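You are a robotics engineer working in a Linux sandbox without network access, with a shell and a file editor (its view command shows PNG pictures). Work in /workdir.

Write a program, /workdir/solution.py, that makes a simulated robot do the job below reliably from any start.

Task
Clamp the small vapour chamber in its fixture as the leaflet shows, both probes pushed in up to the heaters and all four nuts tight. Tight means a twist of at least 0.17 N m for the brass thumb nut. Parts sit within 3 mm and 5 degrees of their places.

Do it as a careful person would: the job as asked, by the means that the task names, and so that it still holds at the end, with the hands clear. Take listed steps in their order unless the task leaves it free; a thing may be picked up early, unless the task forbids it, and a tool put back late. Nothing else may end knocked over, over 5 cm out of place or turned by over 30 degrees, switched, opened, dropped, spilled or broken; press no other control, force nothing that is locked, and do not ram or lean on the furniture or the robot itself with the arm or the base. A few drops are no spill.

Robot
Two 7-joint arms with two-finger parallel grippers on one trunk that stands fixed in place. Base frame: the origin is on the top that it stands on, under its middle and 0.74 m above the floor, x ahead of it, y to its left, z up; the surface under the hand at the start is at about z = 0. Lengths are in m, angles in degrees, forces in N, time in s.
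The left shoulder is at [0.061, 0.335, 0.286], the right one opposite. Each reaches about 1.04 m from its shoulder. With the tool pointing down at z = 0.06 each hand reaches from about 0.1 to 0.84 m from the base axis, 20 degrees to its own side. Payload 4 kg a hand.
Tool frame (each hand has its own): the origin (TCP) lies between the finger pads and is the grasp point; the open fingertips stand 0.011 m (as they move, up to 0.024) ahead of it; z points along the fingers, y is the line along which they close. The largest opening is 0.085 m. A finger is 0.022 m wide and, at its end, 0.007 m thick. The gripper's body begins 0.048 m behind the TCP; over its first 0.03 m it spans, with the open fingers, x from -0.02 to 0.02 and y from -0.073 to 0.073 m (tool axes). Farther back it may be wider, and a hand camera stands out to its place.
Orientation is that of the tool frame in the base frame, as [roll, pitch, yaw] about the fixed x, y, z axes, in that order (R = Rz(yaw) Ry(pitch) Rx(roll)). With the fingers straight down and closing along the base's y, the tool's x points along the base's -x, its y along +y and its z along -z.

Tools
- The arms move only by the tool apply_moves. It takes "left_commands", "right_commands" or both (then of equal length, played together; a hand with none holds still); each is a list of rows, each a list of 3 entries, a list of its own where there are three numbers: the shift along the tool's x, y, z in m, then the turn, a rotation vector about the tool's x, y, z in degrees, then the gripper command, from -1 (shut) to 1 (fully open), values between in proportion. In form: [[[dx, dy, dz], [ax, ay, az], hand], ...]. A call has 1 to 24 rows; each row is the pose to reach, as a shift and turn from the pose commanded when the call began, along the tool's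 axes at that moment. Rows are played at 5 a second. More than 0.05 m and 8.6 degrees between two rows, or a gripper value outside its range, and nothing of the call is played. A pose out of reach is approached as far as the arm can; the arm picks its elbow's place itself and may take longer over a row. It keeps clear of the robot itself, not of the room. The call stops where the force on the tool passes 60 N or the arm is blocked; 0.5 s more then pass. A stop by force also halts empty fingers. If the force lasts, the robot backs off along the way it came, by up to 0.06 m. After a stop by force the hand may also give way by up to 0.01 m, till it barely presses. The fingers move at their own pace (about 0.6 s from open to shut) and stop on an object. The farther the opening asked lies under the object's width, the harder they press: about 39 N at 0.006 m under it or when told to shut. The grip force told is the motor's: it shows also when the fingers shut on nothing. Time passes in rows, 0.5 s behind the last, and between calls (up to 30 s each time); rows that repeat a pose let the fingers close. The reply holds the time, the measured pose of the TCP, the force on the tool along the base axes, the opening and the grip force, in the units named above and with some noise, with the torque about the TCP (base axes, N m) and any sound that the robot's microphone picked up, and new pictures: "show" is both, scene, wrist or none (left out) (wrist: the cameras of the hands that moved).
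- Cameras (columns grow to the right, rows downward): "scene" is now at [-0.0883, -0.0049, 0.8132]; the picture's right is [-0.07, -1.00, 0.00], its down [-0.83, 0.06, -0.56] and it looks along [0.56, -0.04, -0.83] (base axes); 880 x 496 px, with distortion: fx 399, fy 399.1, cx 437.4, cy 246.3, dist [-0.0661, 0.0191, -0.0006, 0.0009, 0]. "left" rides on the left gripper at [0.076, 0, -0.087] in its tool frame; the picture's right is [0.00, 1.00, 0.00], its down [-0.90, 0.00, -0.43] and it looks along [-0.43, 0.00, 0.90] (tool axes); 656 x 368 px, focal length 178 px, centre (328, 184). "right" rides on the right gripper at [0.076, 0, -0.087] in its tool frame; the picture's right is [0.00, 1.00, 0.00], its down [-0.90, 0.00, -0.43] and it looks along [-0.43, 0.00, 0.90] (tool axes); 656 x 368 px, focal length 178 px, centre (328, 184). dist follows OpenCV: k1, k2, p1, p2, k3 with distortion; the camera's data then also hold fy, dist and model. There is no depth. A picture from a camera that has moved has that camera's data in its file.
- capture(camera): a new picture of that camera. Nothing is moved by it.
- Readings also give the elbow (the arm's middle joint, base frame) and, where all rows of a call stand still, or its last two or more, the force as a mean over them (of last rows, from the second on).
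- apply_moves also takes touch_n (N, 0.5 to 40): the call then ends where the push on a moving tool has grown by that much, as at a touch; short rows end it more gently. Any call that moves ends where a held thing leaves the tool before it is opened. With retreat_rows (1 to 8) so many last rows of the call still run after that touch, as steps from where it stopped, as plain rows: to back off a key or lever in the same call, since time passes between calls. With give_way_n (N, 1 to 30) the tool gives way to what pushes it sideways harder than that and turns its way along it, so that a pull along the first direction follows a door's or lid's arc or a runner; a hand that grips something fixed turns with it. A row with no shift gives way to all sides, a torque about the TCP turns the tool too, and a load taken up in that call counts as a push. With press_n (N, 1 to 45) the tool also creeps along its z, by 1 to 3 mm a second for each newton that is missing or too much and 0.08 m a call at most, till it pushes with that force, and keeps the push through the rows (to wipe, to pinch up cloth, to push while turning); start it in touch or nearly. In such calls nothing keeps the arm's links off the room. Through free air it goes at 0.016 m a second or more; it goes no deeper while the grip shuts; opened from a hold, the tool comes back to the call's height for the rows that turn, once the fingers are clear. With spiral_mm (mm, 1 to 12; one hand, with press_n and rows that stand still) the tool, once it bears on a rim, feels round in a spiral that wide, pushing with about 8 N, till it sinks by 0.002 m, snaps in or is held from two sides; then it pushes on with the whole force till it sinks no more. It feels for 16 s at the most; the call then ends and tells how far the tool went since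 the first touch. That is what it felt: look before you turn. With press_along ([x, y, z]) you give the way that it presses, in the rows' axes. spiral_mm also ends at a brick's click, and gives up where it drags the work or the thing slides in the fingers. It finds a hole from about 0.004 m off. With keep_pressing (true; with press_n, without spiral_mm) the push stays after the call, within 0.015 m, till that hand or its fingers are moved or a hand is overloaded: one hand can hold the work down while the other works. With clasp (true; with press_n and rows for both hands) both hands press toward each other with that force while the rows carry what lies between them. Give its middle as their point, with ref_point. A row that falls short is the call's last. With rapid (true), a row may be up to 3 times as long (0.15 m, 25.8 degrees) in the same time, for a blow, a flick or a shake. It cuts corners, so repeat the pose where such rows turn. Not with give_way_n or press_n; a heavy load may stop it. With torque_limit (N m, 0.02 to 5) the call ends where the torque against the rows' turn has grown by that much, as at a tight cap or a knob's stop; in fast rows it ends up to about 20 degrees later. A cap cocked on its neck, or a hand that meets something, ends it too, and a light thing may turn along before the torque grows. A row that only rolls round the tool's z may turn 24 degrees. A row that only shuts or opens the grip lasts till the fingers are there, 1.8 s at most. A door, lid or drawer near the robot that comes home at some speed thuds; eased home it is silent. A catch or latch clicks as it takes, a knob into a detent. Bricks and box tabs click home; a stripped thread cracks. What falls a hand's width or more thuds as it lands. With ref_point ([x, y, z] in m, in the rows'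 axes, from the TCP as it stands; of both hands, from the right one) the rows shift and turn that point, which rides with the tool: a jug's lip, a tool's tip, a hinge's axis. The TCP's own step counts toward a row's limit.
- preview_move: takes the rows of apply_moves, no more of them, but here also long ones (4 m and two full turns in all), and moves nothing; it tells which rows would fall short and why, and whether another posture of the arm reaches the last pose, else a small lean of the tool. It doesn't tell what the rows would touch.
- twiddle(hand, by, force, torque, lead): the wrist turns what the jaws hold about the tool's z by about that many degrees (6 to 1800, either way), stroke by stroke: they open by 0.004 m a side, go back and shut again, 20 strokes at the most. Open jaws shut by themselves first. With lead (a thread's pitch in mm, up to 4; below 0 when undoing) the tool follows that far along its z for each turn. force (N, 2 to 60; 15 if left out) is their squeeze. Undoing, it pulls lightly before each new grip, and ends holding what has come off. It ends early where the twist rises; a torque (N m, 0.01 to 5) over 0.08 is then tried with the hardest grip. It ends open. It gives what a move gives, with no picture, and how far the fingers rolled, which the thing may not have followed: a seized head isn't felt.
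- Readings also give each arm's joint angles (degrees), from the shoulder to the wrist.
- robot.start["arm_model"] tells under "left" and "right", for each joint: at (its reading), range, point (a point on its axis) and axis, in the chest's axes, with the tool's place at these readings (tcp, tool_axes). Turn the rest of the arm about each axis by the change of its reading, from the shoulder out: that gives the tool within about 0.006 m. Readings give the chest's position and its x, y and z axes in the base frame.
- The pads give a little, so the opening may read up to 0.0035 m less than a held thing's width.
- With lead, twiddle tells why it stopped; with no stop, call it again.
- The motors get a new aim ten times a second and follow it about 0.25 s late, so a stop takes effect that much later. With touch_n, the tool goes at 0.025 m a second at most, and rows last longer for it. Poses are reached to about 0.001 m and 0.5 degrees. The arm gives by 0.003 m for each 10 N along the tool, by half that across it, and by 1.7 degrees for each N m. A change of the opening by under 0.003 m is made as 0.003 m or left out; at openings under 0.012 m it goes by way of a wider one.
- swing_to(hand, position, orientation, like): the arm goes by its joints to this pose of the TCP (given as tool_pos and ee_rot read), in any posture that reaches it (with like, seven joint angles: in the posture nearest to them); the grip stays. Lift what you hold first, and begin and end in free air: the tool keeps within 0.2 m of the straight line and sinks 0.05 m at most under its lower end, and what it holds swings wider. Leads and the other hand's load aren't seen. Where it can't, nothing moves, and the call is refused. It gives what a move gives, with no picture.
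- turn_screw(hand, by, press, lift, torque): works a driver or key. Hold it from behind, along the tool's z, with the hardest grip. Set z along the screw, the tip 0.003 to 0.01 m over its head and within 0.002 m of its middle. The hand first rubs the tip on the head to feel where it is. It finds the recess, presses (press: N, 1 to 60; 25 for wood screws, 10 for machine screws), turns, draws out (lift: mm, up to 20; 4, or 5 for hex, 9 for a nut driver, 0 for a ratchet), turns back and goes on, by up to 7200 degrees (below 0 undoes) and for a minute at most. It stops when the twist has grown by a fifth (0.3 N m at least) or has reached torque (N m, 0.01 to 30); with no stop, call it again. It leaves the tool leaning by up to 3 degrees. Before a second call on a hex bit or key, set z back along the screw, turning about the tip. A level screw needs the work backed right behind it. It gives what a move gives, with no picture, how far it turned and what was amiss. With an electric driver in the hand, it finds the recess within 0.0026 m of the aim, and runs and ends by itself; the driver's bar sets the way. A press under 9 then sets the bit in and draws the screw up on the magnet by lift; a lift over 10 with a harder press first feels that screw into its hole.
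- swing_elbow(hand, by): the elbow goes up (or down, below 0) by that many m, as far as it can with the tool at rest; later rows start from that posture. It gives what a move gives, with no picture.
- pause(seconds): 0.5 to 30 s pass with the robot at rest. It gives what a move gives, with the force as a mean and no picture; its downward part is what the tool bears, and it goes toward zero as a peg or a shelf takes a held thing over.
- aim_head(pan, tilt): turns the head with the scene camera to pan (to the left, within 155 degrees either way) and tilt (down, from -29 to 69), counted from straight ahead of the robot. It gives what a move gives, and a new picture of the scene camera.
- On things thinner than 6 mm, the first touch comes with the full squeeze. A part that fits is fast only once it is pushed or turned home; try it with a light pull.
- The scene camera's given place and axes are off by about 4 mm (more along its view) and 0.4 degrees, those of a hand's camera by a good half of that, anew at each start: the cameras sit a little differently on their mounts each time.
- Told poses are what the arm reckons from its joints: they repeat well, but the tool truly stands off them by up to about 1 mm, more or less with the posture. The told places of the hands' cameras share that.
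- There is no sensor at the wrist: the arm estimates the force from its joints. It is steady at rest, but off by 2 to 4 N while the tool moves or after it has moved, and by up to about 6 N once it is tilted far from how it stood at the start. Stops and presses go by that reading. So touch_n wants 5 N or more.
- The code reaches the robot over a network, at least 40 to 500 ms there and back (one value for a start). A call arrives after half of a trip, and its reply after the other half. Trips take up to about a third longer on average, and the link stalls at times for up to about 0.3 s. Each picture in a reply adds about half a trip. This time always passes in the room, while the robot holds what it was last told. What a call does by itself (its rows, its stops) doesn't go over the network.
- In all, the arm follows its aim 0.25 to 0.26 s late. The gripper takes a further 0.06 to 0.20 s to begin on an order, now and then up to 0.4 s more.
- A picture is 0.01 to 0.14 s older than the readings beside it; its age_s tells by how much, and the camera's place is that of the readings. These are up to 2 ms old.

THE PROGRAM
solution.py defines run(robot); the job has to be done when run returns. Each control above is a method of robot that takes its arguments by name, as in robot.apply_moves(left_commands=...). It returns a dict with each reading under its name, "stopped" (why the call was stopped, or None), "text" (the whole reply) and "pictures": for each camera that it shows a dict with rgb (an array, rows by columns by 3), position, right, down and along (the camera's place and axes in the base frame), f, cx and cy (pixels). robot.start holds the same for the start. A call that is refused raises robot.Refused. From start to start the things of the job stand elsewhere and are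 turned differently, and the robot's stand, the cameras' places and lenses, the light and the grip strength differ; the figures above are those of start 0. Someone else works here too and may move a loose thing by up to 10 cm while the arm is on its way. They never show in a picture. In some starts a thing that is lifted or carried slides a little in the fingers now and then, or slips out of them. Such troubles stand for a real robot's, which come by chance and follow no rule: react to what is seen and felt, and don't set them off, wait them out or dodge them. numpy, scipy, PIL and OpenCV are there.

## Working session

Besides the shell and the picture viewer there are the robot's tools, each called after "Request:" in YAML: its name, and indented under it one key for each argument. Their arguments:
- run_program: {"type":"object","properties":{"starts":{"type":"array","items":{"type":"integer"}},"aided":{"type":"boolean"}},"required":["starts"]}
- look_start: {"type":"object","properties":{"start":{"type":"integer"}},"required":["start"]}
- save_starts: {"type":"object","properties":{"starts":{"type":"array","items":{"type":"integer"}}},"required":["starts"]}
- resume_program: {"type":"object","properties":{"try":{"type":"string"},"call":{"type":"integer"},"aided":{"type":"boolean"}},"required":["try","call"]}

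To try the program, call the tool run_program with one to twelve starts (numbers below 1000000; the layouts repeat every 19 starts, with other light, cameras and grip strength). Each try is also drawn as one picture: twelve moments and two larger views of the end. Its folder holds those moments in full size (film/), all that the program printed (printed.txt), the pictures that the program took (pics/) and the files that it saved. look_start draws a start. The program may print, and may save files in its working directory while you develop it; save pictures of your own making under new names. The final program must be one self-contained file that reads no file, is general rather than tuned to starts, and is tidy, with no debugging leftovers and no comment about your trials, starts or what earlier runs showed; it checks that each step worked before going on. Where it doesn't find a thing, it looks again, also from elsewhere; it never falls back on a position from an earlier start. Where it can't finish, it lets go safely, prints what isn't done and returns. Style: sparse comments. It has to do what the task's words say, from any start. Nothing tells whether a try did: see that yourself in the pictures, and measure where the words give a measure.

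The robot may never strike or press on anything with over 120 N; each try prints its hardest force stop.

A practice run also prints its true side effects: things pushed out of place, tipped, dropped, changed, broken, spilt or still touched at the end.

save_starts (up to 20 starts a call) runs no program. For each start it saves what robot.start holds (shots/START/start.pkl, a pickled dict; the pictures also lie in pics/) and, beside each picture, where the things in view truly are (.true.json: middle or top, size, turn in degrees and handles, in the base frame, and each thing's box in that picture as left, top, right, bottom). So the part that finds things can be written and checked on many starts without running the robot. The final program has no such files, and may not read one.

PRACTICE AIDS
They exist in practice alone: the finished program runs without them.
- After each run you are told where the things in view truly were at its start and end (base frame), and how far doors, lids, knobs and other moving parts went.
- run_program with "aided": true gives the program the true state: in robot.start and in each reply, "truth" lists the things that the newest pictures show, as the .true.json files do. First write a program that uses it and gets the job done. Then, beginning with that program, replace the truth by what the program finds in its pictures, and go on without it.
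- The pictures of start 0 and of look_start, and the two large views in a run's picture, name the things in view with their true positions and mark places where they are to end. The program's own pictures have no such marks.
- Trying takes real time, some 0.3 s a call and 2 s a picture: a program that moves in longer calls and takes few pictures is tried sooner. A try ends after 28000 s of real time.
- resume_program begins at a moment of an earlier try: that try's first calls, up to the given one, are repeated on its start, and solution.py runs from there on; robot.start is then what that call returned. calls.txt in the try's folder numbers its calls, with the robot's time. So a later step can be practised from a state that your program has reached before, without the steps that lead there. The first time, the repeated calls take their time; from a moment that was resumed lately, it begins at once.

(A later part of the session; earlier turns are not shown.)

```bash
cd /workdir; cat src/b_wstudy.py src/d_plan.py src/e_bench.py
```

```text
# ---------------------------------------------------------------- parts that have fallen

# What known things look like; a shiny one may show any colour.
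LOOKS = ("mat", "shiny", "red", "yellow", "pale", "black")


def widened(mask, size=5):
    return cv2.dilate(mask.astype(np.uint8), np.ones((size, size), np.uint8)) > 0


def relative(channel, where):
    """A channel of a picture over its mean in the nearby pixels of a region."""
    where = where.astype(np.float32)
    return channel * cv2.blur(where, (61, 61)) / (cv2.blur(channel * where, (61, 61)) + 1e-6)


def blot(kind, view, boxes, looks):
    """A map of a view: above 0 where it shows what may be an unknown part of this kind, below 0 where it does not."""
    colours, labels = view.colours, view.cover(boxes, [LOOKS.index(look) for look in looks])
    near = {look: widened(labels == n) for n, look in enumerate(LOOKS)}
    known = np.any([near[look] & colours[look] for look in LOOKS[2:]], 0) | (labels > 0) & (colours["black"] | colours["red"])
    own = colours[COLOUR[kind]] & ~(known & colours["red"] & (kind != "cradle"))
    own = cv2.morphologyEx(own.astype(np.uint8), cv2.MORPH_OPEN, np.ones((2, 2), np.uint8))
    own = cv2.morphologyEx(own, cv2.MORPH_CLOSE, np.ones((5, 5), np.uint8))
    if kind != "sink":
        cv2.drawContours(own, cv2.findContours(own * ~known, cv2.RETR_EXTERNAL, cv2.CHAIN_APPROX_SIMPLE)[0], -1, 1, -1)
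    doubtful = near["shiny"] | near.get(COLOUR[kind], False) | widened(view.cover(view.screens))
    picture = np.select([colours["mat"] & (own == 0), doubtful, own > 0, known], [-1.5, 0, 1, -1], 0.7 if kind in (*SHINY, "sleeve") else 0.2)
    if kind == "sleeve":
        # Its side takes on the green of the mat, on the grey plate only its brightness tells, and wide sheens are not it.
        plate = colours["pale"] & near["pale"] & ~near["shiny"]
        picture[widened(~widened(picture < 1, 29), 45) & (picture == 1)] = 0
        picture[colours["mat"] & near["mat"] & (relative(view.depth, colours["mat"]) < 0.65)] = 0.5
        picture[plate & (relative(view.value, plate) > 1.15)] = 1
    return picture


def block(centre, reach, count):
    """A lattice of points in space."""
    ticks = [np.linspace(c - r, c + r, n) for c, r, n in zip(centre, np.broadcast_to(reach, 3), np.broadcast_to(count, 3))]
    return np.stack(np.meshgrid(*ticks, indexing="ij"), -1)


def votes(points, views, blots):
    """What the blot of each view says of points in space, and whether it sees them."""
    flat, shape = points.reshape(-1, 3), (len(views), *points.shape[:-1])
    seen = np.array([view.sees(flat) for view in views]).reshape(shape)
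    return np.array([b[view.at(flat)] for view, b in zip(views, blots)]).reshape(shape) * seen, seen


def likely_spots(kind, spot, views, blots, ground):
    """The places near a spot on which the blots of the views meet, the likeliest first."""
    half = SHAPES[kind].half
    points = block((spot[0], spot[1], 54), (180, 180, 52), (91, 91, 27))
    said, seen = votes(points, views, blots)
    mass = np.clip(said.sum(0) / np.maximum(seen.sum(0), 2) - 0.4, 0, 0.5)
    mass *= points[..., 2] < ground(points[:, :, :1]) + 1.5 * norm(half)
    mass = ndimage.gaussian_filter(mass, half.mean() / 7, mode="constant") / (1 + (norm((points - spot)[..., :2], axis=-1) / 150) ** 2)
    while mass.max() > 0.015:
        centre = points.reshape(-1, 3)[mass.argmax()]
        mass[norm(points - centre, axis=-1) < norm(half) + 8] = 0
        yield centre


@functools.cache
def facets(kind):
    """Points on the faces of a part, and for each the outward area that it stands for."""
    ticks = (-0.88, -0.33, 0.33, 0.88)
    if SYMMETRY[kind]:
        unit = [(np.roll((s, a, b), k), np.roll(s * X, k) / 4) for k in range(3) for s in (1, -1) for a in ticks for b in ticks]
    else:
        unit = [((*r * out, s), s * Z / 8) for out in circle(1, 12) for r in (0.5, 0.9) for s in (1, -1)]
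        unit += [((*out, z), np.r_[out, 0] / 4) for out in circle(1, 12) for z in ticks]
    points, areas = np.array(unit).transpose(1, 0, 2)
    boxes = SHAPES[kind].boxes[:1 + (kind in ("sink", "nut"))]
    return (np.concatenate([apply(b, points) for b in boxes]),
            np.concatenate([areas * np.linalg.det(b) / np.diag(b)[:3] for b in boxes]))


def distinct(kind, poses):
    """The poses that are not turned much like an earlier one."""
    kept = []
    for pose in poses:
        if all(norm(turn_between(nearest_twin(kind, pose, other), other)) > 12 for other in kept):
            kept.append(pose)
            yield pose


def lookalikes(part):
    """The poses in which a part has about the same outline."""
    turns = [moved(np.eye(4), turn=turn) for turn in Rotation.create_group("O").as_rotvec(degrees=True)]
    half = part.shape.half
    return distinct(part.kind, [part.pose @ turn for turn in turns if np.allclose(np.abs(apply(turn, half)), half, atol=2)])


def outline_poses(kind, centre, views, blots):
    """Poses near a point in which a part's outline best fills its blots: some for each of its stances, and some at any tilt."""
    half, count = SHAPES[kind].half, 45
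    reach = 1.3 * norm(half) + 12
    grid = block(centre, reach, count)
    fields = [ndimage.gaussian_filter(said - 2.0 * (grid[..., 2] < -4), 0.5) for said in votes(grid, views, blots)[0]]
    points, areas = facets(kind)

    def worth(turns, spots):
        turns, total = turns.as_matrix(), 0
        cells = (np.einsum("nij,kj->ink", turns, points) + (spots - centre + reach).T[..., None]) * (count - 1) / (2 * reach)
        for view, field in zip(views, fields):
            facing = np.einsum("nij,ni->nj", turns, view.eye - spots) @ areas.T - (points * areas).sum(1)
            front = facing > 0
            facing[front] *= ndimage.map_coordinates(field, cells[:, front], order=1, cval=-1.5)
            total += (facing * front).sum(1) / norm(view.eye - spots, axis=1)
        return total

    rng = np.random.default_rng(0)
    groups = [(Rotation.from_euler("xz", [(roll, a) for a in range(0, 360, 6)], degrees=True), Z, 5) for roll in STANCES[kind]]
    for turns, axes, wanted in groups + [(Rotation.random(400, rng), 1, 20)]:
        spots = centre + rng.normal(0, 2, (len(turns), 3))
        best = worth(turns, spots)
        for n, spread in enumerate(np.geomspace(1, 0.05, 110)):
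            if n == 45:
                keep = np.argsort(-best)[:120]
                turns, spots, best = turns[keep], spots[keep], best[keep]
            new_turns = Rotation.from_rotvec(rng.normal(0, 0.25 * spread, spots.shape) * axes) * turns
            new_spots = spots + rng.normal(0, 0.15 * half.max() * spread, spots.shape)
            scores = worth(new_turns, new_spots)
            better = scores > best
            turns[better], spots[better], best[better] = new_turns[better], new_spots[better], scores[better]
        poses = (moved(frame(*spots[n]), turn=turns[n].as_rotvec(degrees=True)) for n in np.argsort(-best))
        yield from itertools.islice(distinct(kind, poses), wanted)


def rating(kind, pose, views, blots):
    """How well several views agree with a part in about that pose that fills its blots."""
    total, (points, areas) = 0.0, facets(kind)
    for view, b in zip(views, blots):
        near = fit(SHAPES[kind], pose, [view], (0.5, 0.5, 0, 0, 0, 0), 1.5)
        inner = apply(near, 0.9 * points)
        weights = np.maximum(((apply(inv(near), view.eye) - points) * areas).sum(1), 0) * view.sees(inner) + 1e-9
        beyond = np.average(b[view.at(inner)] < 0, weights=weights)
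        total += likeness(kind, near, view) * (1 - beyond) * (b[surroundings(kind, near, view)] < 0.3).mean() ** (1 + (kind == "sink"))
    return total / max(1.8, sum(np.sqrt(shown(kind, pose, view)) for view in views))


def examined(kind, pose, views, blots, things):
    """A part fitted to the views from that pose, and rated. One that lies flat on one of the things is the likelier."""
    pose, square = nearest_twin(kind, pose, np.eye(4)), resting(kind, pose)
    for reach in np.arange(3, SHAPES[kind].half.max() / 6 + 3, 4)[::-1]:
        pose = fit(SHAPES[kind], pose, views, (4, 4, 4, 12 * (not square), 12 * (not square), 12), reach)
    score, inside = rating(kind, pose, views, blots), np.abs(inv(things) @ pose[:, 3])[:, :3] < 1
    heights = pose[2, 3] - rest_height(kind, pose) - corners(things[inside[:, :2].all(1)])[..., 2].max(1)
    lift = min(heights, key=abs, default=np.inf)
    if square and abs(lift) < 3.5:
        pose = moved(pose, -lift * Z)
    else:
        score *= 0.85 if gap(pose @ SHAPES[kind].boxes, things) < 4 and heights.max(initial=-9) > -4 else 0.5
    return Part(kind, pose, score, studied=True)


def study(kind, spot, views, blots, seats, things, ground):
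    """Finds a part near a spot, however it lies, from several views.

    seats are poses that it may have slid into, things what it may lie on; ground tells how high those reach.
    """
    seated = [fit(SHAPES[kind], pose, views, (0.7, 0.7, 1, 1, 1, 1), 2) for pose in seats]
    parts = [Part(kind, pose, rating(kind, pose, views, blots), studied=True) for pose in seated]
    parts = [part for part in parts if part.score > 0.4]
    for centre in itertools.islice(likely_spots(kind, spot, views, blots, ground), 4):
        parts += [examined(kind, pose, views, blots, things) for pose in outline_poses(kind, centre, views, blots)]
        best = max(parts, key=lambda part: part.score)
        parts += [examined(kind, pose, views, blots, things) for pose in lookalikes(best)]
        if best.score > 0.4:
            break
    return max(parts, key=lambda part: part.score * (0.8 if kind == "sink" and part.pose[2, 2] < 0 else 1), default=None)


# ---------------------------------------------------------------- planning

# How a part is held to be fitted: the hand's yaw on it, where the fingertips go, and the width between them.
GRIPS = {
    "cradle": [(0, (0, 0, -4), 50), (90, (0, 0, -4), 80)],
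    "heater": [(0, (x, 0, 4.5), 20) for x in (0, 2.5, -2.5)],
    "probe": [(180, (0, 0, -5), 16), (0, (0, 0, -5), 16)],
    "chamber": [(0, (0, 0, -1.8), 50), (180, (0, 0, -1.8), 50), (90, (0, -2.5, -1.8), 80), (-90, (0, -2.5, -1.8), 80)],
    "sink": [(0, (0, 0, 10), 50), (90, (0, 0, 10), 80)],
    "sleeve": [(0, (0, 0, 0), 16)],
    "nut": [(0, (0, 0, -3), 25)],
}
STAND_OFF = 48
LIFT = 10
STEEPEST = 64


class Grasp:
    """A way to hold a part: offset is the tool's pose in the part's frame."""

    def __init__(self, kind, yaw, spot, width, pitch=0.0, roll=0.0):
        self.width, self.cost = width, 0.0
        self.opening = min(WIDEST, width + 10)
        self.release = min(WIDEST, width + 5)
        low = spot[2] - 11 * abs(np.sin(np.radians(pitch)))
        bottom = {"chamber": -1.8, "sink": 7}.get(kind, 2 - SHAPES[kind].half[2])
        lift = max(0, bottom - low) * (abs(pitch) < STEEPEST and not roll)
        self.offset = frame(roll=roll) @ backed(tool(*(spot + lift * Z), yaw, pitch), tips(width))


def fine_grasps(kind):
    return [Grasp(kind, *grip, pitch) for pitch in ((0,) if kind == "nut" else (0, 12, -12)) for grip in GRIPS[kind]]


@functools.cache
def rough_grasps(kind):
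    """All the ways to hold a part well enough to put it somewhere else."""
    shape, grasps = SHAPES[kind], {}
    sides = {(yaw, spot[1], width, 0) for yaw, spot, width in GRIPS[kind]}
    sides |= {(yaw, 0, 25, 0) for yaw in (20, -20) if kind == "heater"}
    sides |= {(0, 0, 2 * shape.half[2], 90)} if kind in ("heater", "sleeve", "nut") else set()
    for (yaw, y, width, roll), pitch in itertools.product(sorted(sides), [*range(-180, 180, 15), 8, -8]):
        flats = FINS if kind == "sink" else shape.boxes[0]
        if not SYMMETRY[kind]:
            flats = np.diag([5, 5, shape.half[2], 1]) if roll else flats @ np.diag([0.2, 0.2, 1, 1])
        pad = lattice(1, 0.1, 11 * X, 15 * Z) + (tips(width) - 15) * Z
        axes = tool(0, 0, 0, yaw, pitch)[:3, :3]
        for back, aside in itertools.product((-6, 0, 4, 8, 16, 28), (0, 0.4, -0.4)):
            spot = flats[:3, 3] + y * Y + axes @ (aside * shape.half[:2].min(), 0, -back)
            grasp = Grasp(kind, yaw, spot, width, pitch, roll)
            touch = apply(grasp.offset, pad)
            touch = touch[(np.abs(apply(inv(flats), touch)) < 1).all(1)]
            if len(touch) >= 8 and gap(grasp.offset @ hand(grasp.opening), shape.boxes[:1 + (kind == "sink")]) > 1:
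                grasp.cost = 100 / (len(touch) + 6) + norm(touch.mean(0) - flats[:3, 3]) / 8 + 4 * (yaw % 90 > 0)
                grasps[grasp.offset.round().tobytes()] = grasp
    return list(grasps.values())


def slant(poses):
    """How far tools lean from pointing straight down; infinite beyond what will do over a bench."""
    angle = np.degrees(np.arccos(np.clip(-poses[..., 2, 2], -1, 1)))
    return np.where(angle < STEEPEST, angle, np.inf)


def clearance(arm, pose, opening, room, load=NO_BOXES):
    """The room left around the hand and its load; none if the arm's links come near anything."""
    boxes = pose @ hand(opening)
    heights = corners(boxes)[..., 2]
    if heights.min() < -0.8 or gap(arm.limbs(pose), room) < 8:
        return -1.0
    return min(gap(np.r_[boxes, pose @ load], np.r_[room, TRUNK, arm.column]), heights[4:].min())


def strain(arm, pose, opening, room):
    """The cost of working at a pose and coming there along the tool; infinite where that is not possible."""
    if slant(pose) == np.inf or arm.slack(pose) < 0:
        return np.inf
    slack, free = min(arm.slack(pose), arm.slack(backed(pose, STAND_OFF))), np.inf
    for by in (0, 0.5, 1):
        free = min(free, clearance(arm, backed(pose, by * STAND_OFF), opening, room))
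        if slack < 0 or free < 0.3:
            return np.inf
    setbacks = sum(2 + 6 * (norm(turn_between(pose, p)) < 25) for p in arm.shunned if distance(pose, p) < 60)
    return (slant(pose) / 8 + 12 / (free + 1) + 60 / (slack + 10) + max(0.0, abs(arm.roll(pose) - 180) - 130) / 20
            + max(0.0, -arm.sign * pose[1, 3] / 100) + setbacks)


def options(arm, kind, pose, grasp, opening, room):
    """The feasible ways to have a part at that pose in that grasp, as (cost, twin pose)."""
    costs = [(strain(arm, twin @ grasp.offset, opening, room), twin) for twin in twins(kind, pose)]
    return [c for c in costs if c[0] < np.inf]


def vantages(arm, spot, height, sight, room):
    """Tool poses from which the hand's camera has a spot in that line of sight, the easiest first."""
    poses = []
    for pitch, yaw in itertools.product((0, 20, -20, 40), range(0, 360, 20)):
        pose = tool(0, 0, 0, yaw, pitch)
        line = pose[:3, :3] @ (*sight, 1)
        pose[:3, 3] = spot + line * height / line[2] - pose[:3, :3] @ CAMERA[:3, 3]
        if arm.slack(pose) > 0 and clearance(arm, pose, WIDEST, room) > 18:
            cost = abs(pitch) / 5 + 60 / (arm.slack(pose) + 10) + abs(arm.roll(pose) - 180) / 100
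            poses.append((cost + abs(wrap(yaw - yaw_of(arm.aim))) / 80, pose))
    return [pose for _, pose in sorted(poses, key=lambda p: p[0])]


def track(arm, start, stops, goal, step):
    """Poses from start to goal by way of the stops; the tool has done its turning before the last stretch."""
    points = np.array([start[:2, 3], *stops, goal[:2, 3]])
    marks = np.r_[0, np.cumsum(norm(np.diff(points, axis=0), axis=1) + 0.01)]
    turned, spin = max(marks[-1] - 110, 0.3 * marks[-1]), arm.spin(start, goal)
    poses, share = [start], 0.0
    for mark in np.union1d(marks[1:], turned):
        before, share = share, min(1.0, mark / turned)
        pose = blend(start, goal, share, spin)
        pose[:2, 3] = [np.interp(mark, marks, p) for p in points.T]
        pose[2, 3] = np.interp(mark, marks[[0, -1]], (start[2, 3], goal[2, 3]))
        poses += between(poses[-1], pose, step, (share - before) * spin)
    return poses


def flight(arm, start, stops, goal, opening, load, room):
    """A track raised just enough to clear everything, and its cost.

    A load is kept low and over bare mat, where a fall does least harm.
    """
    step, margin, floor = (22, 10, LIFT) if len(load) else (40, 18, 45)
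    poses = track(arm, start, stops, goal, step)
    least = min(0, arm.slack(start), arm.slack(goal)) - 5
    ends = [(max(clearance(arm, moved(end, up * Z), opening, room, load) for up in (0, 20, 40)), end) for end in (start, goal)]
    body = np.r_[hand(opening), load]
    heights, lowest = [], []
    for pose in poses:
        lowest.append(pose[2, 3] + floor - corners(pose @ body)[..., 2].min())
        z = lowest[-1] if len(load) else max(lowest[-1], pose[2, 3])
        while z > lowest[-1] + 25 and arm.slack(at_height(pose, z + 25)) < least:
            z -= 25
        needed = min([margin] + [free - 1 + 0.1 * distance(pose, end) for free, end in ends])
        while (free := clearance(arm, at_height(pose, z), opening, room, load)) < needed:
            z += max(3, needed - free, (z - lowest[-1]) / 8)
            if z > SAFE_HEIGHT + 60:
                return np.inf, None
        if arm.slack(at_height(pose, z)) < least:
            return np.inf, None
        heights.append(z)
    count = np.arange(len(poses))
    heights = (heights - step * np.maximum(0, np.abs(count - count[:, None]) - 1) * 1.5).max(1)
    poses = [start] + [at_height(p, z) for p, z in zip(poses, heights)] + [goal]
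    if min(arm.slack(p) for p in poses) < least:
        return np.inf, None
    over = [len(load) and gap(moved(p, (low - z - floor + 2) * Z) @ load, room) < 8 for p, z, low in zip(poses[1:], heights, lowest)]
    lengths = norm(np.diff([p[:3, 3] for p in poses], axis=0), axis=1)
    risks = 1 + (heights - lowest) / 20 + 4 * np.array(over)
    rows = [p for a, b in zip(poses, poses[1:]) if not np.allclose(a, b, atol=0.01) for p in between(a, b, step + 8)]
    return lengths @ np.r_[risks, risks[-1]], rows + [goal]


def routes(arm, start, goal, opening, load, room):
    """Ways through free air from start to goal, the best first."""
    a, b = start[:2, 3], goal[:2, 3]
    gates = list(b + circle(150, 8))
    vias = list((a + b) / 2 + circle(60 + 0.25 * norm(b - a), 8))
    vias += [p for p in arm.shoulder[:2] + circle(430, 12) if p[0] > arm.shoulder[0] + 100]
    choices = [(p,) for p in gates + vias] + list(itertools.product(vias, gates))
    choices = [()] + sorted(choices, key=lambda stops: norm(np.diff([a, *stops, b], axis=0), axis=1).sum() + 60 * len(stops))
    batch = 24 if len(load) else 1
    for first in range(0, 72, batch):
        found = [flight(arm, start, stops, goal, opening, load, room) for stops in choices[first:first + batch]]
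        yield from (rows for cost, rows in sorted(found, key=lambda f: f[0]) if rows)


# ---------------------------------------------------------------- the bench

class Step:
    """A part's seat in the fixture, how far it goes in from which side, and how much of that is thread."""

    def __init__(self, name, kind, seat, depth, way=Z, thread=0.0):
        self.name, self.kind, self.seat, self.depth, self.way, self.thread = name, kind, seat, depth, way, thread


STEPS = ([Step("cradle", "cradle", frame(0, 0, 21, 90), 35.5)]
         + [Step(f"heater {n}", "heater", frame(0, y, 29.5), 12) for n, y in enumerate(POCKETS, 1)]
         + [Step(f"probe {n}", "probe", frame(-73.5, y, 20.3), 16, -X) for n, y in enumerate(POCKETS, 1)]
         + [Step("chamber", "chamber", frame(0, 0, 43.25, -90), 6.5), Step("heat sink", "sink", frame(0, 0, 49, 90), 43)]
         + [Step(f"sleeve {n}", "sleeve", frame(x, y, 66), 35) for n, (x, y) in enumerate(STUDS, 1)]
         + [Step(f"nut {n}", "nut", frame(x, y, 87.5), 9, thread=6.5) for n, (x, y) in enumerate(STUDS, 1)])
COVERS = {"heater": "chamber", "probe": None, "chamber": "sink"}


class Bench:
    """What is known of the bench: the fixture, the leaflet, the loose parts and the steps that are done."""

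    def __init__(self, fixture, leaflet, columns):
        self.fixture, self.leaflet, self.columns = fixture, leaflet, columns
        self.loose, self.done, self.duds = [], [], []
        self.cells = apply(fixture, lattice(480, 10))
        self.bare = np.zeros(len(self.cells), bool)

    def open_steps(self, kind=None):
        return [step for step in STEPS if step not in self.done and kind in (None, step.kind)]

    def exposed(self):
        """The steps that a knock could undo: their parts sit shallow, with nothing on top."""
        kinds = {step.kind for step in self.done}
        return [step for step in self.done[::-1] if step.kind in COVERS and COVERS[step.kind] not in kinds]

    def seat(self, step):
        return self.fixture @ step.seat

    def way(self, step):
        return self.fixture[:3, :3] @ step.way

    def fitted(self, steps):
        return np.concatenate([NO_BOXES] + [self.seat(step) @ SHAPES[step.kind].boxes for step in steps])

    def room(self, without=None):
        parts = [p for kind in NEEDED for n, p in enumerate(self.candidates(kind))
                 if p is not without and (p.sure or p.score > 0.25 and n < len(self.open_steps(kind)))]
        return np.concatenate([self.fixture @ np.r_[PLATE.boxes, REST, BESIDE], self.fitted(self.done),
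                               self.leaflet @ LEAFLET.boxes] + [p.boxes for p in parts])

    def on_fixture(self, spots, margin=0.0):
        x, y, _ = np.moveaxis(np.abs(apply(inv(self.fixture @ frame(-23)), spots)), -1, 0)
        return (x < 75 + margin) & (y < 90 + margin) | (x < 14) & (y < 116)

    def on_bench(self, spots):
        """Whether spots lie on the bench, before the leaflet and clear of the robot."""
        x, y, _ = np.moveaxis(apply(inv(self.leaflet), spots), -1, 0)
        behind = (x > 210) | (x > 20) & (abs(y) < 205)
        x, y, _ = np.moveaxis(apply(inv(self.fixture), spots), -1, 0)
        apart = norm(spots[..., None, :2] - self.columns, axis=-1).min(-1)
        return ~behind & (x > -440) & (abs(y) < BENCH_EDGE - 15) & (apart > 62)

    def open_mat(self, spot):
        return self.on_bench(spot) and not self.on_fixture(spot)

    def ground(self, spots):
        """How high the things reach that a part at these spots may lie on."""
        return np.select([self.on_fixture(spots, 20), self.on_bench(spots)], [STUD_TOP, 20], -np.inf)

    def note(self, view):
        """Brings the list of loose parts up to date with a picture, and tells which of them it shows."""
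        known = view.cover(np.r_[view.screens, self.fixture @ PLATE.boxes[:2], self.fixture @ REST[:1]]) > 0
        view = view.behind(self.fixture @ PLATE.boxes[:1], self.fitted(self.done), self.leaflet @ LEAFLET.boxes[:1])
        self.bare |= view.sees(self.cells) & view.has("mat", self.cells)
        found = [seen_again(p, view) for p in self.loose
                 if view.sees(p.spot[None])[0] and view.pixel(p.spot) < CLOSE and not self.on_fixture(p.spot, 15)]
        for kind in NEEDED:
            for spot, yaw in proposals(view, kind, known & (COLOUR[kind] in ("pale", "black"))) if self.open_steps(kind) else ():
                if self.open_mat(spot) and view.pixel(spot) < 3.5 and view.sees(spot[None] * (1, 1, 2))[0]:
                    found.append(recognise(kind, spot, yaw, view))
        found = sifted(p for p in found if p.studied or p.kind == "chamber" or gap(p.boxes[:1], self.fixture @ REST) > -1)
        self.loose = [old for old in self.loose if not old.gone(view)
                      and not any(old.overlaps(new) and new.merit + 0.1 > old.merit for new in found)]
        self.loose += [new for new in found if not any(new.overlaps(old) for old in self.loose)]
        return found

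    def add(self, part):
        self.forget(part)
        self.loose.append(part)

    def forget(self, part):
        self.loose = [p for p in self.loose if not p.overlaps(part) or p.kind != part.kind and p.sure]

    def trust(self, part):
        return part.merit - 0.3 * sum(kind == part.kind and norm(spot - part.spot) < 30 for kind, spot in self.duds)

    def candidates(self, kind):
        """The loose parts of a kind, the surest first."""
        return sorted((p for p in self.loose if p.kind == kind), key=lambda p: -self.trust(p))

    def strays(self):
        """The parts that lie astray on the fixture, the topmost first."""
        parts = [p for p in self.loose if p.studied and self.on_fixture(p.spot, 15) and self.trust(p) > 0]
        return sorted(parts, key=lambda p: -p.spot[2])

    def standing_out(self, part, step):
        """How far a part that has entered a seat still stands out of it; None if it has not entered.

        Deep in its seat a part cannot lie askew, so there more is put down to the pictures.
        """
        seat, way = self.seat(step), self.way(step)
        offset = part.spot - seat[:3, 3]
        out = offset @ way
        turn = norm(turn_between(nearest_twin(part.kind, part.pose, seat), seat))
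        askew = max(turn / (7 if SYMMETRY[part.kind] else 12), norm(offset - out * way) / 2.5, -out / 3)
        return out if part.kind == step.kind and out < step.depth + 1 and askew < 1 + (out < step.depth - 12) else None

    def study(self, kind, spot, views):
        """The part of this kind that the views show near a spot, apart from the things that are known."""
        parts = [p for other in NEEDED for p in self.candidates(other)[:len(self.open_steps(other)) - (other == kind)]
                 if p.sure and (other != kind or p.on_mat and norm(p.spot - spot) > 15)]
        things = [(p.boxes, p.kind) for p in parts] + [(self.fitted([step]), step.kind) for step in self.done]
        things = [(boxes, "shiny" if other in SHINY else COLOUR[other]) for boxes, other in things]
        things += [(self.fixture @ PLATE.boxes[:2], "pale"), (self.fixture @ np.r_[PLATE.screens, REST], "shiny"),
                   (self.leaflet @ LEAFLET.boxes[:1], "shiny"), (TRUNK, "shiny")]
        boxes, looks = np.concatenate([boxes for boxes, _ in things]), [look for boxes, look in things for _ in boxes]
        blots = [blot(kind, view, boxes, looks) for view in views]
        screens = self.fitted(self.done), self.fixture @ np.r_[PLATE.boxes[:1], PLATE.screens], self.leaflet @ LEAFLET.boxes[:1]
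        seats = [moved(self.seat(step), out * self.way(step)) for step in self.open_steps(kind) for out in np.arange(0, step.depth, 2.5)]
        return study(kind, spot, [view.behind(*screens) for view in views], blots, seats * int(self.on_fixture(spot, 60)),
                     np.r_[boxes, self.fixture[None] @ box((-900, 900), (-900, 900), (-50, 0))], self.ground)

    def sits(self, step, views):
        """Whether pictures show the part in its seat; None if they cannot tell."""
        seat, shape = self.seat(step), SHAPES[step.kind]
        later = self.fitted(s for s in self.done if STEPS.index(s) > STEPS.index(step))
        views = [view.behind(later, *(part.boxes for part in self.strays())) for view in views]
        views = [view for view in views if view.sees(upper_face(step.kind, seat)).mean() > 0.6]
        if not views:
            return None
        pose = fit(shape, seat, views, (1.5, 1.5, 1.5 * (len(views) > 1), 0, 0, 1.5), 2)
        edges = max(support(shape, pose, view) for view in views)
        colour = np.mean([coloured(step.kind, pose, view) for view in views])
        cradle = np.mean([view.has("red", upper_face(step.kind, pose)).mean() for view in views]) > 0.7
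        return bool(edges > (0.5 if step.kind == "sleeve" else 0.3) and colour > 0.55 and norm((pose - seat)[:3, 3]) < 3.8
                    and not (cradle and step.kind == "heater"))

    def free_spots(self, part):
        """Spots of mat where there may be room for a part, those on its way to the fixture first."""
        room, size = self.room(part), part.shape.half[:2].min() + 28
        spots = [apply(self.fixture, s) for s in lattice(360, 30) - 23 * X if -200 < s[0] < 100]
        for spot in sorted(spots, key=lambda s: norm(s - part.spot) + 1.3 * norm(s - self.fixture[:3, 3])):
            if self.open_mat(spot) and gap(frame(*spot)[None] @ box((-size, size), (-size, size), (0, 30)), room) > 5:
                yield spot

    def has_room(self, part, place):
        """Whether a part in that place would lie apart from other things, on what has been seen to be bare mat."""
        under = norm((self.cells - place[:3, 3])[:, :2], axis=1) < norm(part.shape.half[:2]) + 15
        return self.bare[under].mean() > 0.9 and gap(place @ part.shape.boxes, self.room(part)) > 18
```

```bash
cd /workdir; cat src/a_geometry.py src/c_motion.py
```

```text
"""Builds the vapour chamber test stack in the order of its leaflet.

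Lengths are in mm, angles in degrees, poses are 4x4 matrices in the base frame.
"""
import collections
import contextlib
import copy
import functools
import itertools

import cv2
import numpy as np
from numpy.linalg import inv, norm
from scipy import ndimage
from scipy.spatial import ConvexHull
from scipy.spatial.transform import Rotation

# ---------------------------------------------------------------- geometry

X, Y, Z = np.eye(3)
CORNERS = np.array(list(itertools.product((-1.0, 1.0), repeat=3)))


def frame(x=0.0, y=0.0, z=0.0, yaw=0.0, pitch=0.0, roll=0.0):
    pose = np.eye(4)
    pose[:3, :3] = Rotation.from_euler("xyz", [roll, pitch, yaw], degrees=True).as_matrix()
    pose[:3, 3] = x, y, z
    return pose


def moved(pose, shift=(0, 0, 0), turn=(0, 0, 0)):
    """The pose shifted, and turned about its own origin, along the outer axes."""
    out = pose.copy()
    out[:3, :3] = cv2.Rodrigues(np.radians(turn, dtype=float))[0] @ pose[:3, :3]
    out[:3, 3] += shift
    return out


def at_height(pose, z):
    return moved(pose, Z * (z - pose[2, 3]))


def apply(pose, points):
    return np.asarray(points, float) @ pose[:3, :3].T + pose[:3, 3]


def turn_between(a, b):
    return Rotation.from_matrix(b[:3, :3] @ a[:3, :3].T).as_rotvec(degrees=True)


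def distance(a, b):
    return norm(a[:2, 3] - b[:2, 3])


def heading(vector):
    return np.degrees(np.arctan2(vector[1], vector[0]))


def yaw_of(pose):
    return heading(pose[:3, 1]) - 90


def tilt_of(pose):
    return np.degrees(np.arccos(min(1.0, abs(pose[2, 2]))))


def wrap(angle, period=360):
    return (angle + period / 2) % period - period / 2


def box(x, y, z):
    """A box from its ranges, as the matrix that maps the cube of side 2 onto it."""
    ranges = np.array([x, y, z], float)
    out = np.diag([*np.abs(ranges[:, 1] - ranges[:, 0]) / 2, 1])
    out[:3, 3] = ranges.mean(1)
    return out


def beam(a, b, width, depth):
    """A box from point a to point b; its width lies as nearly along x as it can."""
    along = np.subtract(b, a) / 2
    third = np.cross(along, X + 1e-6 * Y)
    third /= norm(third)
    out = np.eye(4)
    out[:3, :3] = np.c_[np.cross(third, along) / norm(along) * width / 2, along, third * depth / 2]
    out[:3, 3] = a + along
    return out


def corners(boxes):
    return np.einsum("nij,kj->nki", boxes[:, :3, :3], CORNERS) + boxes[:, None, :3, 3]


def gap(first, second):
    """A lower bound on the distance between two sets of boxes, by separating axes."""
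    ends = [b[:, :3, :3].transpose(0, 2, 1) for b in (first, second)]
    offsets = first[:, None, :3, 3] - second[None, :, :3, 3]
    spans = [np.abs(e).sum(1) for e in ends]
    rough = (np.abs(offsets) - spans[0][:, None] - spans[1][None]).max(2)
    i, j = np.nonzero(rough < 30)
    if not len(i):
        return 30.0
    a, b = ends[0][i], ends[1][j]
    axes = np.concatenate([a, b, np.cross(a[:, :, None], b[:, None]).reshape(-1, 9, 3) + 1e-6], 1)
    axes /= norm(axes, axis=2, keepdims=True)
    reach = np.abs(axes @ np.concatenate([a, b], 1).transpose(0, 2, 1)).sum(2)
    return min(30.0, (np.abs(axes @ offsets[i, j][:, :, None])[..., 0] - reach).max(1).min())


def hidden(points, eye, boxes):
    """Which of the points have a box between them and the eye."""
    if not len(boxes):
        return np.zeros(len(points), bool)
    back = inv(boxes)
    start = (back[:, :3, :3] @ eye + back[:, :3, 3])[:, :, None]
    way = back[:, :3, :3] @ (points - eye).T + 1e-9
    one, two = (-1 - start) / way, (1 - start) / way
    enter, leave = np.minimum(one, two).max(1), np.maximum(one, two).min(1)
    return ((enter < leave) & (enter < 1) & (enter > 0)).any(0)


# ---------------------------------------------------------------- models

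def outline(x, y, cut=0.0):
    return np.array([(sx * (x - a), sy * (y - b))
                     for sx, sy in ((1, 1), (-1, 1), (-1, -1), (1, -1))
                     for a, b in (((0, cut), (cut, 0))[::sx * sy] if cut else ((0, 0),))])


def circle(radius, sides=24):
    angles = np.arange(sides) * 2 * np.pi / sides
    return radius * np.c_[np.cos(angles), np.sin(angles)]


def level(points, z):
    return np.c_[points, np.full(len(points), z)]


def prism(points, low, high):
    return np.r_[level(points, low), level(points, high)]


def bevelled(x, y, z, bevel):
    return np.concatenate([CORNERS * (np.array([x, y, z]) - bevel + bevel * a) for a in (X, Y, Z)])


def hull_edges(body):
    """The edges of a convex body, each with the normals of its two faces."""
    hull = ConvexHull(body)
    normals = hull.equations[:, :3]
    return [(*body[np.delete(vertices, k)], normals[face], normals[other], 0)
            for face, (vertices, others) in enumerate(zip(hull.simplices, hull.neighbors))
            for k, other in enumerate(others) if other > face and normals[face] @ normals[other] < 0.9999]


class Shape:
    """Convex bodies, further lines that show on them, and boxes for the room that they take."""

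    def __init__(self, bodies, boxes, lines=(), screens=(), step=1.3):
        self.body = np.concatenate(bodies) if bodies else np.zeros((1, 3))
        self.half = np.abs(self.body).max(0)
        self.boxes, self.screens = (np.array(b).reshape(-1, 4, 4) for b in (boxes, screens))
        segments = [edge for body in bodies for edge in hull_edges(body)]
        for points, normal in lines:
            pairs = zip(points, np.roll(points, -1, 0)) if len(points) > 2 else [np.array(points, float)]
            segments += [(a, b, normal, 0 * normal, 1) for a, b in pairs]
        rows = []
        for a, b, first, second, drawn in segments:
            count = max(1, round(norm(b - a) / step))
            rows += [np.r_[a + (b - a) * (k + 0.5) / count, (b - a) / count, first, second, drawn]
                     for k in range(count)]
        self.points, self.steps, self.first, self.second, drawn = np.split(np.array(rows), [3, 6, 9, 12], 1)
        self.drawn = drawn[:, 0] > 0

    def edges(self, eye):
        """Points on the edges that show from the eye, and the short steps along them."""
        sight = eye - self.points
        first, second = (sight * self.first).sum(1), (sight * self.second).sum(1)
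        shown = np.where(self.drawn, first > 0.25 * norm(sight, axis=1), first * second < 0)
        shown &= ~hidden(self.points, eye, self.screens)
        return self.points[shown], self.steps[shown]


def rims(radii, z):
    return [(level(circle(radius, 24 if radius > 4 else 12), z), np.sign(z) * Z) for radius in radii]


STUDS = [(-28, 62), (28, -62), (28, 62), (-28, -62)]
PINS = [(-28, 33), (-28, -33), (28, 33), (28, -33), (-11, 43), (-11, -43)]
POCKETS = [20, -20]
PLATE_TOP, PIN_TOP, SHOULDER_TOP, STUD_TOP = 12, 47.5, 45, 88
PROBE_TIP = 64
FINS = box((-40, 40), (-25, 25), (4, 28))
SIDES = [frame(yaw=a) for a in (0, 90, 180, 270)]

# Each part has its origin in the middle of its body, x along it and z up.
# A heater is a copper cube on a white base, a nut a knurled head on a hub.
SHAPES = {
    "cradle": Shape([prism(outline(40, 25), -9, 9)], [box((-40, 40), (-25, 25), (-9, 9))],
                    [(level(outline(10.25, 10.25) + (x, 0), 9), Z) for x in POCKETS]),
    "heater": Shape([bevelled(10, 10, 11.5, 1)], [box((-10, 10), (-10, 10), (-11.5, 11.5))],
                    [(level(outline(9.5, 9.5), 11), Z)]
                    + [(apply(side, [(10, -9, -8.5), (10, 9, -8.5)]), side[:3, 0]) for side in SIDES]),
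    "probe": Shape([bevelled(16, 8, 8, 1.5)], [box((-16, 16), (-8, 8), (-8, 8)), box((16, PROBE_TIP), (-2, 2), (-2, 2))],
                   [(np.array([(22, y, 0), (PROBE_TIP - 1, y, 0)]), Z) for y in (1.2, -1.2)],
                   [box((-16, 16), (-6, 6), (-6, 6))]),
    "chamber": Shape([prism(outline(40, 25, 5), -1, 1)], [box((-40, 40), (-25, 25), (-2.25, 2.25)), box((40, 54), (10, 14), (-2, 2))],
                     [(level(outline(11.5, 3.7) - (0, 16), 2.2), Z)]
                     + [(np.array([(41, y, 0), (53, y, 0)]), up) for y in (10.5, 13.5) for up in (Z, -Z)]),
    "sink": Shape([prism(outline(75, 40), -4, 4)], [box((-75, 75), (-40, 40), (-4, 4)), FINS], screens=[FINS]),
    "sleeve": Shape([prism(circle(8), -13, 13)], [box((-8, 8), (-8, 8), (-13, 13))], rims((8, 3.5), 13) + rims((8, 3.5), -13)),
    "nut": Shape([np.r_[prism(circle(12.4), -3.5, 7.3), level(circle(11.3), 8.5)], prism(circle(7), -8.5, -3.5)],
                 [box((-12.4, 12.4), (-12.4, 12.4), (-3.5, 8.5)), box((-7, 7), (-7, 7), (-8.5, -3.5))],
                 rims((11.6, 3.2), 8.5) + rims((7, 3.2), -8.5) + rims((12.2,), -3.55),
                 [frame(yaw=a) @ box((-11.3, 11.3), (-4.6, 4.6), (-3.4, 7.3)) for a in (0, 45, 90, 135)]
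                 + [frame(yaw=a) @ box((-4.8, 4.8), (-4.8, 4.8), (-8.3, 0)) for a in (0, 45)]),
}
NEEDED = {"cradle": 1, "heater": 2, "probe": 2, "chamber": 1, "sink": 1, "sleeve": 4, "nut": 4}
SYMMETRY = {"cradle": 180, "heater": 90, "probe": 360, "chamber": 360, "sink": 180, "sleeve": 0, "nut": 0}

# The rolls at which a part can rest on a level surface.
STANCES = {"cradle": (0, 90, 180), "heater": (0, 90, 180), "probe": (0,), "chamber": (0, 180), "sink": (0, 180),
           "sleeve": (0, 90), "nut": (0, 42, 90, 180)}


@functools.cache
def symmetries(kind):
    rolls = {"probe": (0, 90, 180, 270), "sleeve": (0, 180)}.get(kind, (0,))
    return np.array([frame(roll=b) @ frame(yaw=a) for a in range(0, 360, SYMMETRY[kind] or 15) for b in rolls])


def twins(kind, pose):
    """The poses in which a part looks the same."""
    return pose @ symmetries(kind)


def nearest_twin(kind, pose, other):
    return max(twins(kind, pose), key=lambda twin: (twin[:3, :3] * other[:3, :3]).sum())


def rest_height(kind, pose):
    """How high the middle of a part that is turned like this lies over what bears it."""
    points = corners(SHAPES[kind].boxes).reshape(-1, 3) if SYMMETRY[kind] else SHAPES[kind].body
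    return -(points @ pose[2, :3]).min()


def resting(kind, pose):
    return any((twins(kind, frame(roll=roll))[:, 2, :3] @ pose[2, :3]).max() > 0.999 for roll in STANCES[kind])


# The fixture has its origin on the bench amid the studs, x toward its back.
POSTS = ([(spot, 6.5, PLATE_TOP, SHOULDER_TOP) for spot in STUDS] + [(spot, 2.6, SHOULDER_TOP, STUD_TOP) for spot in STUDS]
         + [(spot, 2.5, PLATE_TOP, PIN_TOP) for spot in PINS])


def post_boxes(scale):
    return [box((x - scale * r, x + scale * r), (y - scale * r, y + scale * r), z) for (x, y), r, *z in POSTS]


PLATE = Shape([prism(outline(73.65, 88.65) - (23, 0), PLATE_TOP - 0.01, PLATE_TOP)]
              + [prism(circle(r, 16) + spot, low, high) for spot, r, low, high in POSTS],
              [box((-98, 52), (-90, 90), (0, PLATE_TOP)), box((-35, -11), (-114, 114), (0, 5))] + post_boxes(1),
              screens=post_boxes(0.65), step=2.5)

# The chamber's rest is bolted down to the left of the fixture.
REST_TOP = 14
REST = frame(10, 200) @ np.array([box((-12, 12), (-57, 57), (0, 2)), box((-15, 15), (-35, 35), (0, 3))]
                                 + [box((-15, 15), (s * 26, s * 31), (0, REST_TOP)) for s in (1, -1)]
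                                 + [box((-4, 4), (s * 42, s * 50), (0, 4.5)) for s in (1, -1)])

# The bench ends this far to either side of the fixture, and other things may stand next to it.
BENCH_EDGE = 600
BESIDE = np.array([box((-600, 900), (s * BENCH_EDGE, s * 1200), (0, 210)) for s in (1, -1)])

# The leaflet has its origin in the middle of its foot, x toward its back.
SHEET = np.array([(0, -210, 3), (0, 210, 3), (188, 210, 263), (188, -210, 263)], float)
LEAFLET = Shape([np.r_[SHEET, SHEET + (1, 0, -1)]],
                [frame(yaw=90) @ beam((0, -5, 0), (0, -193, 260), 420, 12), box((110, 600), (-210, 210), (0, 140)),
                 box((185, 600), (-240, 240), (0, 190))], step=8)


# ---------------------------------------------------------------- arms

DOWN = np.diag([-1.0, 1, -1, 1])
CAMERA = frame(75.7, 0, -86.3) @ frame(pitch=-25.5) @ frame(yaw=90)
WIDEST = 85
SAFE_HEIGHT = 370
UPPER_ARM, FOREARM, WRIST = 421, 314, 309.5
TRUNK = np.array([box((-70, 45), (-35, 35), (0, 900)), box((-55, 55), (-50, 50), (0, 25))])
PALM = [box((-38, 38), (-38, 38), (-130, -66)), box((-45, 45), (-45, 45), (-WRIST - 40, -130)),
        box((38, 106), (-23, 23), (-124, -78)), box((-58, -38), (-25, 25), (-128, -78)),
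        box((38, 90), (-48, 48), (-192, -133))]


class Trouble(Exception):
    """A step did not go as it should."""


def tool(x, y, z, yaw, pitch=0.0):
    return frame(x, y, z, yaw, -pitch) @ DOWN


def backed(pose, by):
    return pose @ frame(z=-by)


def tips(width):
    """How far the fingertips stand ahead of the TCP."""
    return np.sqrt(57.15 ** 2 - (width / 2 - 5.4) ** 2) - 32.7


@functools.lru_cache(maxsize=32)
def hand(width):
    """The gripper as boxes in the tool frame; the first two are the pads."""
    half, tip = width / 2, tips(width)
    finger = [(11, half, half + 7.5, tip - 38, tip), (9, half + 7.5, half + 15, tip - 38, tip - 5),
              (19, half, half + 31, tip - 58, tip - 38)]
    return np.array([box((-x, x), (s * a, s * b), (top, end)) for x, a, b, top, end in finger for s in (1, -1)]
                    + [box((-20, 20), (-max(63, half + 31), max(63, half + 31)), (-90, min(-48, tip - 58)))] + PALM)


def pad_edges(width):
    """The edges of the open pads that stand out in a hand's own picture."""
    tip = tips(width) + 0.6
    ends = [((-10.8, 0, -33), (-10.8, 0, -3)), ((-8, 0, 0), (8.5, 0, 0)), ((10.6, 1.6, -33), (10.6, 1.6, -3)),
            ((10.6, 0.7, 0), (10.6, 6, 0)), ((10.6, 2.2, -36.9), (10.6, 6, -36.9))]
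    return Shape([], [], [(np.add(e, (0, width / 2, tip)) * (1, s, 1), X) for e in ends for s in (1, -1)])


def blend(a, b, share, spin=0.0):
    """The pose that share of the way from a to b, with so many degrees of the way as a turn about the upright."""
    rest = turn_between(a, moved(b, turn=-spin * Z))
    return moved(moved(a, share * (b - a)[:3, 3], share * rest), turn=share * spin * Z)


def between(a, b, step=45.0, spin=0.0):
    """Poses on the straight way from a to b, a row apart."""
    turn = abs(spin) + norm(turn_between(a, moved(b, turn=-spin * Z)))
    count = int(max(1, np.ceil(norm((b - a)[:3, 3]) / step), np.ceil(turn / 8)))
    return [blend(a, b, k / count, spin) for k in range(1, count + 1)]


class Arm:
    """One arm. It keeps the commanded pose, since rows count from that."""

    def __init__(self, robot, side):
        self.robot, self.side = robot, side
        self.sign = 1 if side == "left" else -1
        self.shoulder = 1000 * np.add(robot.start["arm_model"][side]["point"][1], robot.start["chest position"])
        self.column = frame(*self.shoulder)[None] @ box((-48, 48), (-48, 48), (-self.shoulder[2], 50))
        self.home = tool(430, self.sign * 560, SAFE_HEIGHT, self.sign * 210)
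        self.mounts, self.shunned = [], []
        self.load, self.holding = NO_BOXES, 0
        self.read(robot.start)
        self.aim, self.opening = self.pose, min(WIDEST, self.width)

    def read(self, reply):
        roll, pitch, yaw = reply[f"{self.side}_ee_rot"]
        self.pose = frame(*np.multiply(reply[f"{self.side}_tool_pos"], 1000), yaw, pitch, roll)
        self.width = 1000 * reply[f"{self.side}_gripper_width"]
        self.force = np.array(reply[f"{self.side}_force"])
        self.joints = np.array(reply[f"{self.side}_joint angles"])
        self.elbow = np.multiply(reply[f"{self.side}_elbow"], 1000)
        self.reply = reply

    def rows(self, poses):
        grip = float(np.clip(2 * self.opening / WIDEST - 1, -1, 1))
        rows, turn = [], np.zeros(3)
        for step in inv(self.aim) @ np.array(poses):
            short = turn_between(np.eye(4), step)
            turn = min(short, short * (1 - 360 / max(norm(short), 1e-9)), key=lambda t: norm(t - turn))
            rows.append([(step[:3, 3] / 1000).tolist(), turn.tolist(), grip])
        return {f"{self.side}_commands": rows}

    def play(self, poses, **options):
        """Goes through the poses and tells whether it got to the last."""
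        for first in range(0, len(poses), 20):
            some = poses[first:first + 20]
            self.read(self.robot.apply_moves(**self.rows(some), **options))
            off = norm(self.pose[:3, 3] - some[-1][:3, 3]) > 8 or norm(turn_between(self.pose, some[-1])) > 3
            if self.reply["stopped"] or off or "press_n" in options:
                self.aim = self.pose
                return False
            self.aim = some[-1]
        return True

    def move(self, pose, step=45.0, **options):
        return self.play(between(self.aim, pose, step) + [pose], **options)

    def settle(self, pose, within=0.4):
        """Goes to a pose in free air, works off what is left of the way, and counts from there."""
        if norm((pose - self.aim)[:3, 3]) > 0.1:
            self.move(pose, 20)
        for _ in range(3):
            off, turn = (pose - self.pose)[:3, 3], turn_between(self.pose, pose)
            if norm(off * (1, 1, 0.6)) > within or norm(turn) > 0.5:
                share = np.clip(1 - 0.3 / (norm(off) + 1e-9), 0.6, 1)
                self.move(moved(self.aim, share * off, turn * (norm(turn) > 0.5)))
        self.aim = pose

    def feel(self, goal, force, near=1.0):
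        """Goes toward the goal till it is near or a touch has stopped it twice in one place."""
        for _ in range(5):
            start = self.pose[:3, 3]
            if self.move(goal, 4, touch_n=force) or min(norm(self.pose[:3, 3] - start) / 0.8,
                                                        norm((goal - self.pose)[:3, 3]) / near) < 1:
                break

    def drop_load(self):
        self.load, self.holding = NO_BOXES, 0

    def check_load(self):
        if self.holding and (self.width < self.holding - 7 or "left the tool" in str(self.reply["stopped"])):
            self.drop_load()
            raise Trouble("the part has slipped out of the fingers")

    def swing(self, pose):
        like = [-self.sign * heading(pose[:3, 3] - self.shoulder), 20, 0, 95, 0, 65, self.sign * (180 - self.roll(pose))]
        angles = Rotation.from_matrix(pose[:3, :3]).as_euler("xyz", degrees=True)
        try:
            self.read(self.robot.swing_to(hand=self.side, position=(pose[:3, 3] / 1000).tolist(), orientation=angles.tolist(), like=like))
        except self.robot.Refused:
            return
        self.aim = self.pose

    def twiddle(self, by, torque):
        """Turns a nut clockwise and tells whether the twist rose to the torque."""
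        self.read(self.robot.twiddle(hand=self.side, by=by, lead=1.0, torque=torque))
        self.aim, self.opening = self.pose, self.width
        return "rose to the torque" in self.reply["text"]

    def grip(self, opening):
        self.opening = opening
        self.play([self.aim] * 2)

    def look(self):
        """A picture from the hand. With the fingers wide open it also shows how the camera sits on its mount."""
        view = View(self.robot.capture(camera=self.side)["pictures"][self.side])
        view.tool = view.pose @ inv(CAMERA)
        view.tool[:3, 3] = self.pose[:3, 3]
        if self.width > WIDEST - 0.3 and len(self.mounts) < 7:
            pads, view.pose = pad_edges(self.width), CAMERA
            shifts = np.concatenate([lattice(6, 0.5) + z * Z for z in range(-8, 9)]) @ CAMERA[:3, :3].T
            seen = fit(pads, best_match(pads, [np.eye(4)], shifts, view), [view], (3, 3, 3, 0, 0, 0), 1.5)
            self.mounts += [-seen[:3, 3]] * (support(pads, seen, view) > 0.5)
        view.pose = view.tool @ moved(CAMERA, np.median(self.mounts, 0) if self.mounts else 0)
        view.screens = view.tool @ hand(self.width)[:7]
        return view

    def links(self, pose):
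        """The elbow, at its highest, and the wrist for a pose of the tool."""
        wrist = apply(pose, -WRIST * Z)
        span = norm(wrist - self.shoulder)
        along = (wrist - self.shoulder) / span
        up = Z - along * along[2] - 1e-3 * X
        middle = np.clip((span ** 2 + UPPER_ARM ** 2 - FOREARM ** 2) / (2 * span), -UPPER_ARM, UPPER_ARM)
        return self.shoulder + middle * along + np.sqrt(UPPER_ARM ** 2 - middle ** 2) * up / norm(up), wrist

    def slack(self, pose):
        """How far, in mm or degrees, a pose lies within the arm's reach."""
        elbow, wrist = self.links(pose)
        span = norm(wrist - self.shoulder)
        bend = np.degrees(np.arccos(np.clip((wrist - elbow) @ pose[:3, 2] / FOREARM, -1, 1)))
        outward = (wrist - self.shoulder)[:2]
        lean = (elbow - self.shoulder)[:2] @ outward / norm(outward)
        slack = min(span - 255, 726 - span, 3 * (113 - bend), lean - 55)
        return min(slack, 3 * (gap(self.limbs(pose), TRUNK) - 5)) if slack > -50 else slack

    def limbs(self, pose):
        elbow, wrist = self.links(pose)
        return np.array([beam(self.shoulder, elbow, 95, 95), beam(elbow, wrist, 85, 85)])

    def roll(self, pose):
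        """About where the last joint stands for a pose, from 0 to 360 over its range."""
        return (yaw_of(pose) - heading(apply(pose, -WRIST * Z) - self.shoulder)) % 360

    def spin(self, a, b):
        """The turn about the upright from pose a to pose b that keeps the last joint within its range."""
        start = self.roll(a) + 360 * round((180 - self.sign * self.joints[6] - self.roll(a)) / 360)
        swing = wrap(heading(apply(b, -WRIST * Z) - self.shoulder) - heading(apply(a, -WRIST * Z) - self.shoulder))
        return self.roll(b) - start + swing

    def reaches(self, poses):
        """Whether the robot's own preview passes these poses."""
        for count in (24, 12, 6):
            some = poses[::-max(1, -(-len(poses) // count))][::-1]
            try:
                return f"{self.side} hand would fall short" not in self.robot.preview_move(**self.rows(some))
            except self.robot.Refused:
                continue
        return False
```

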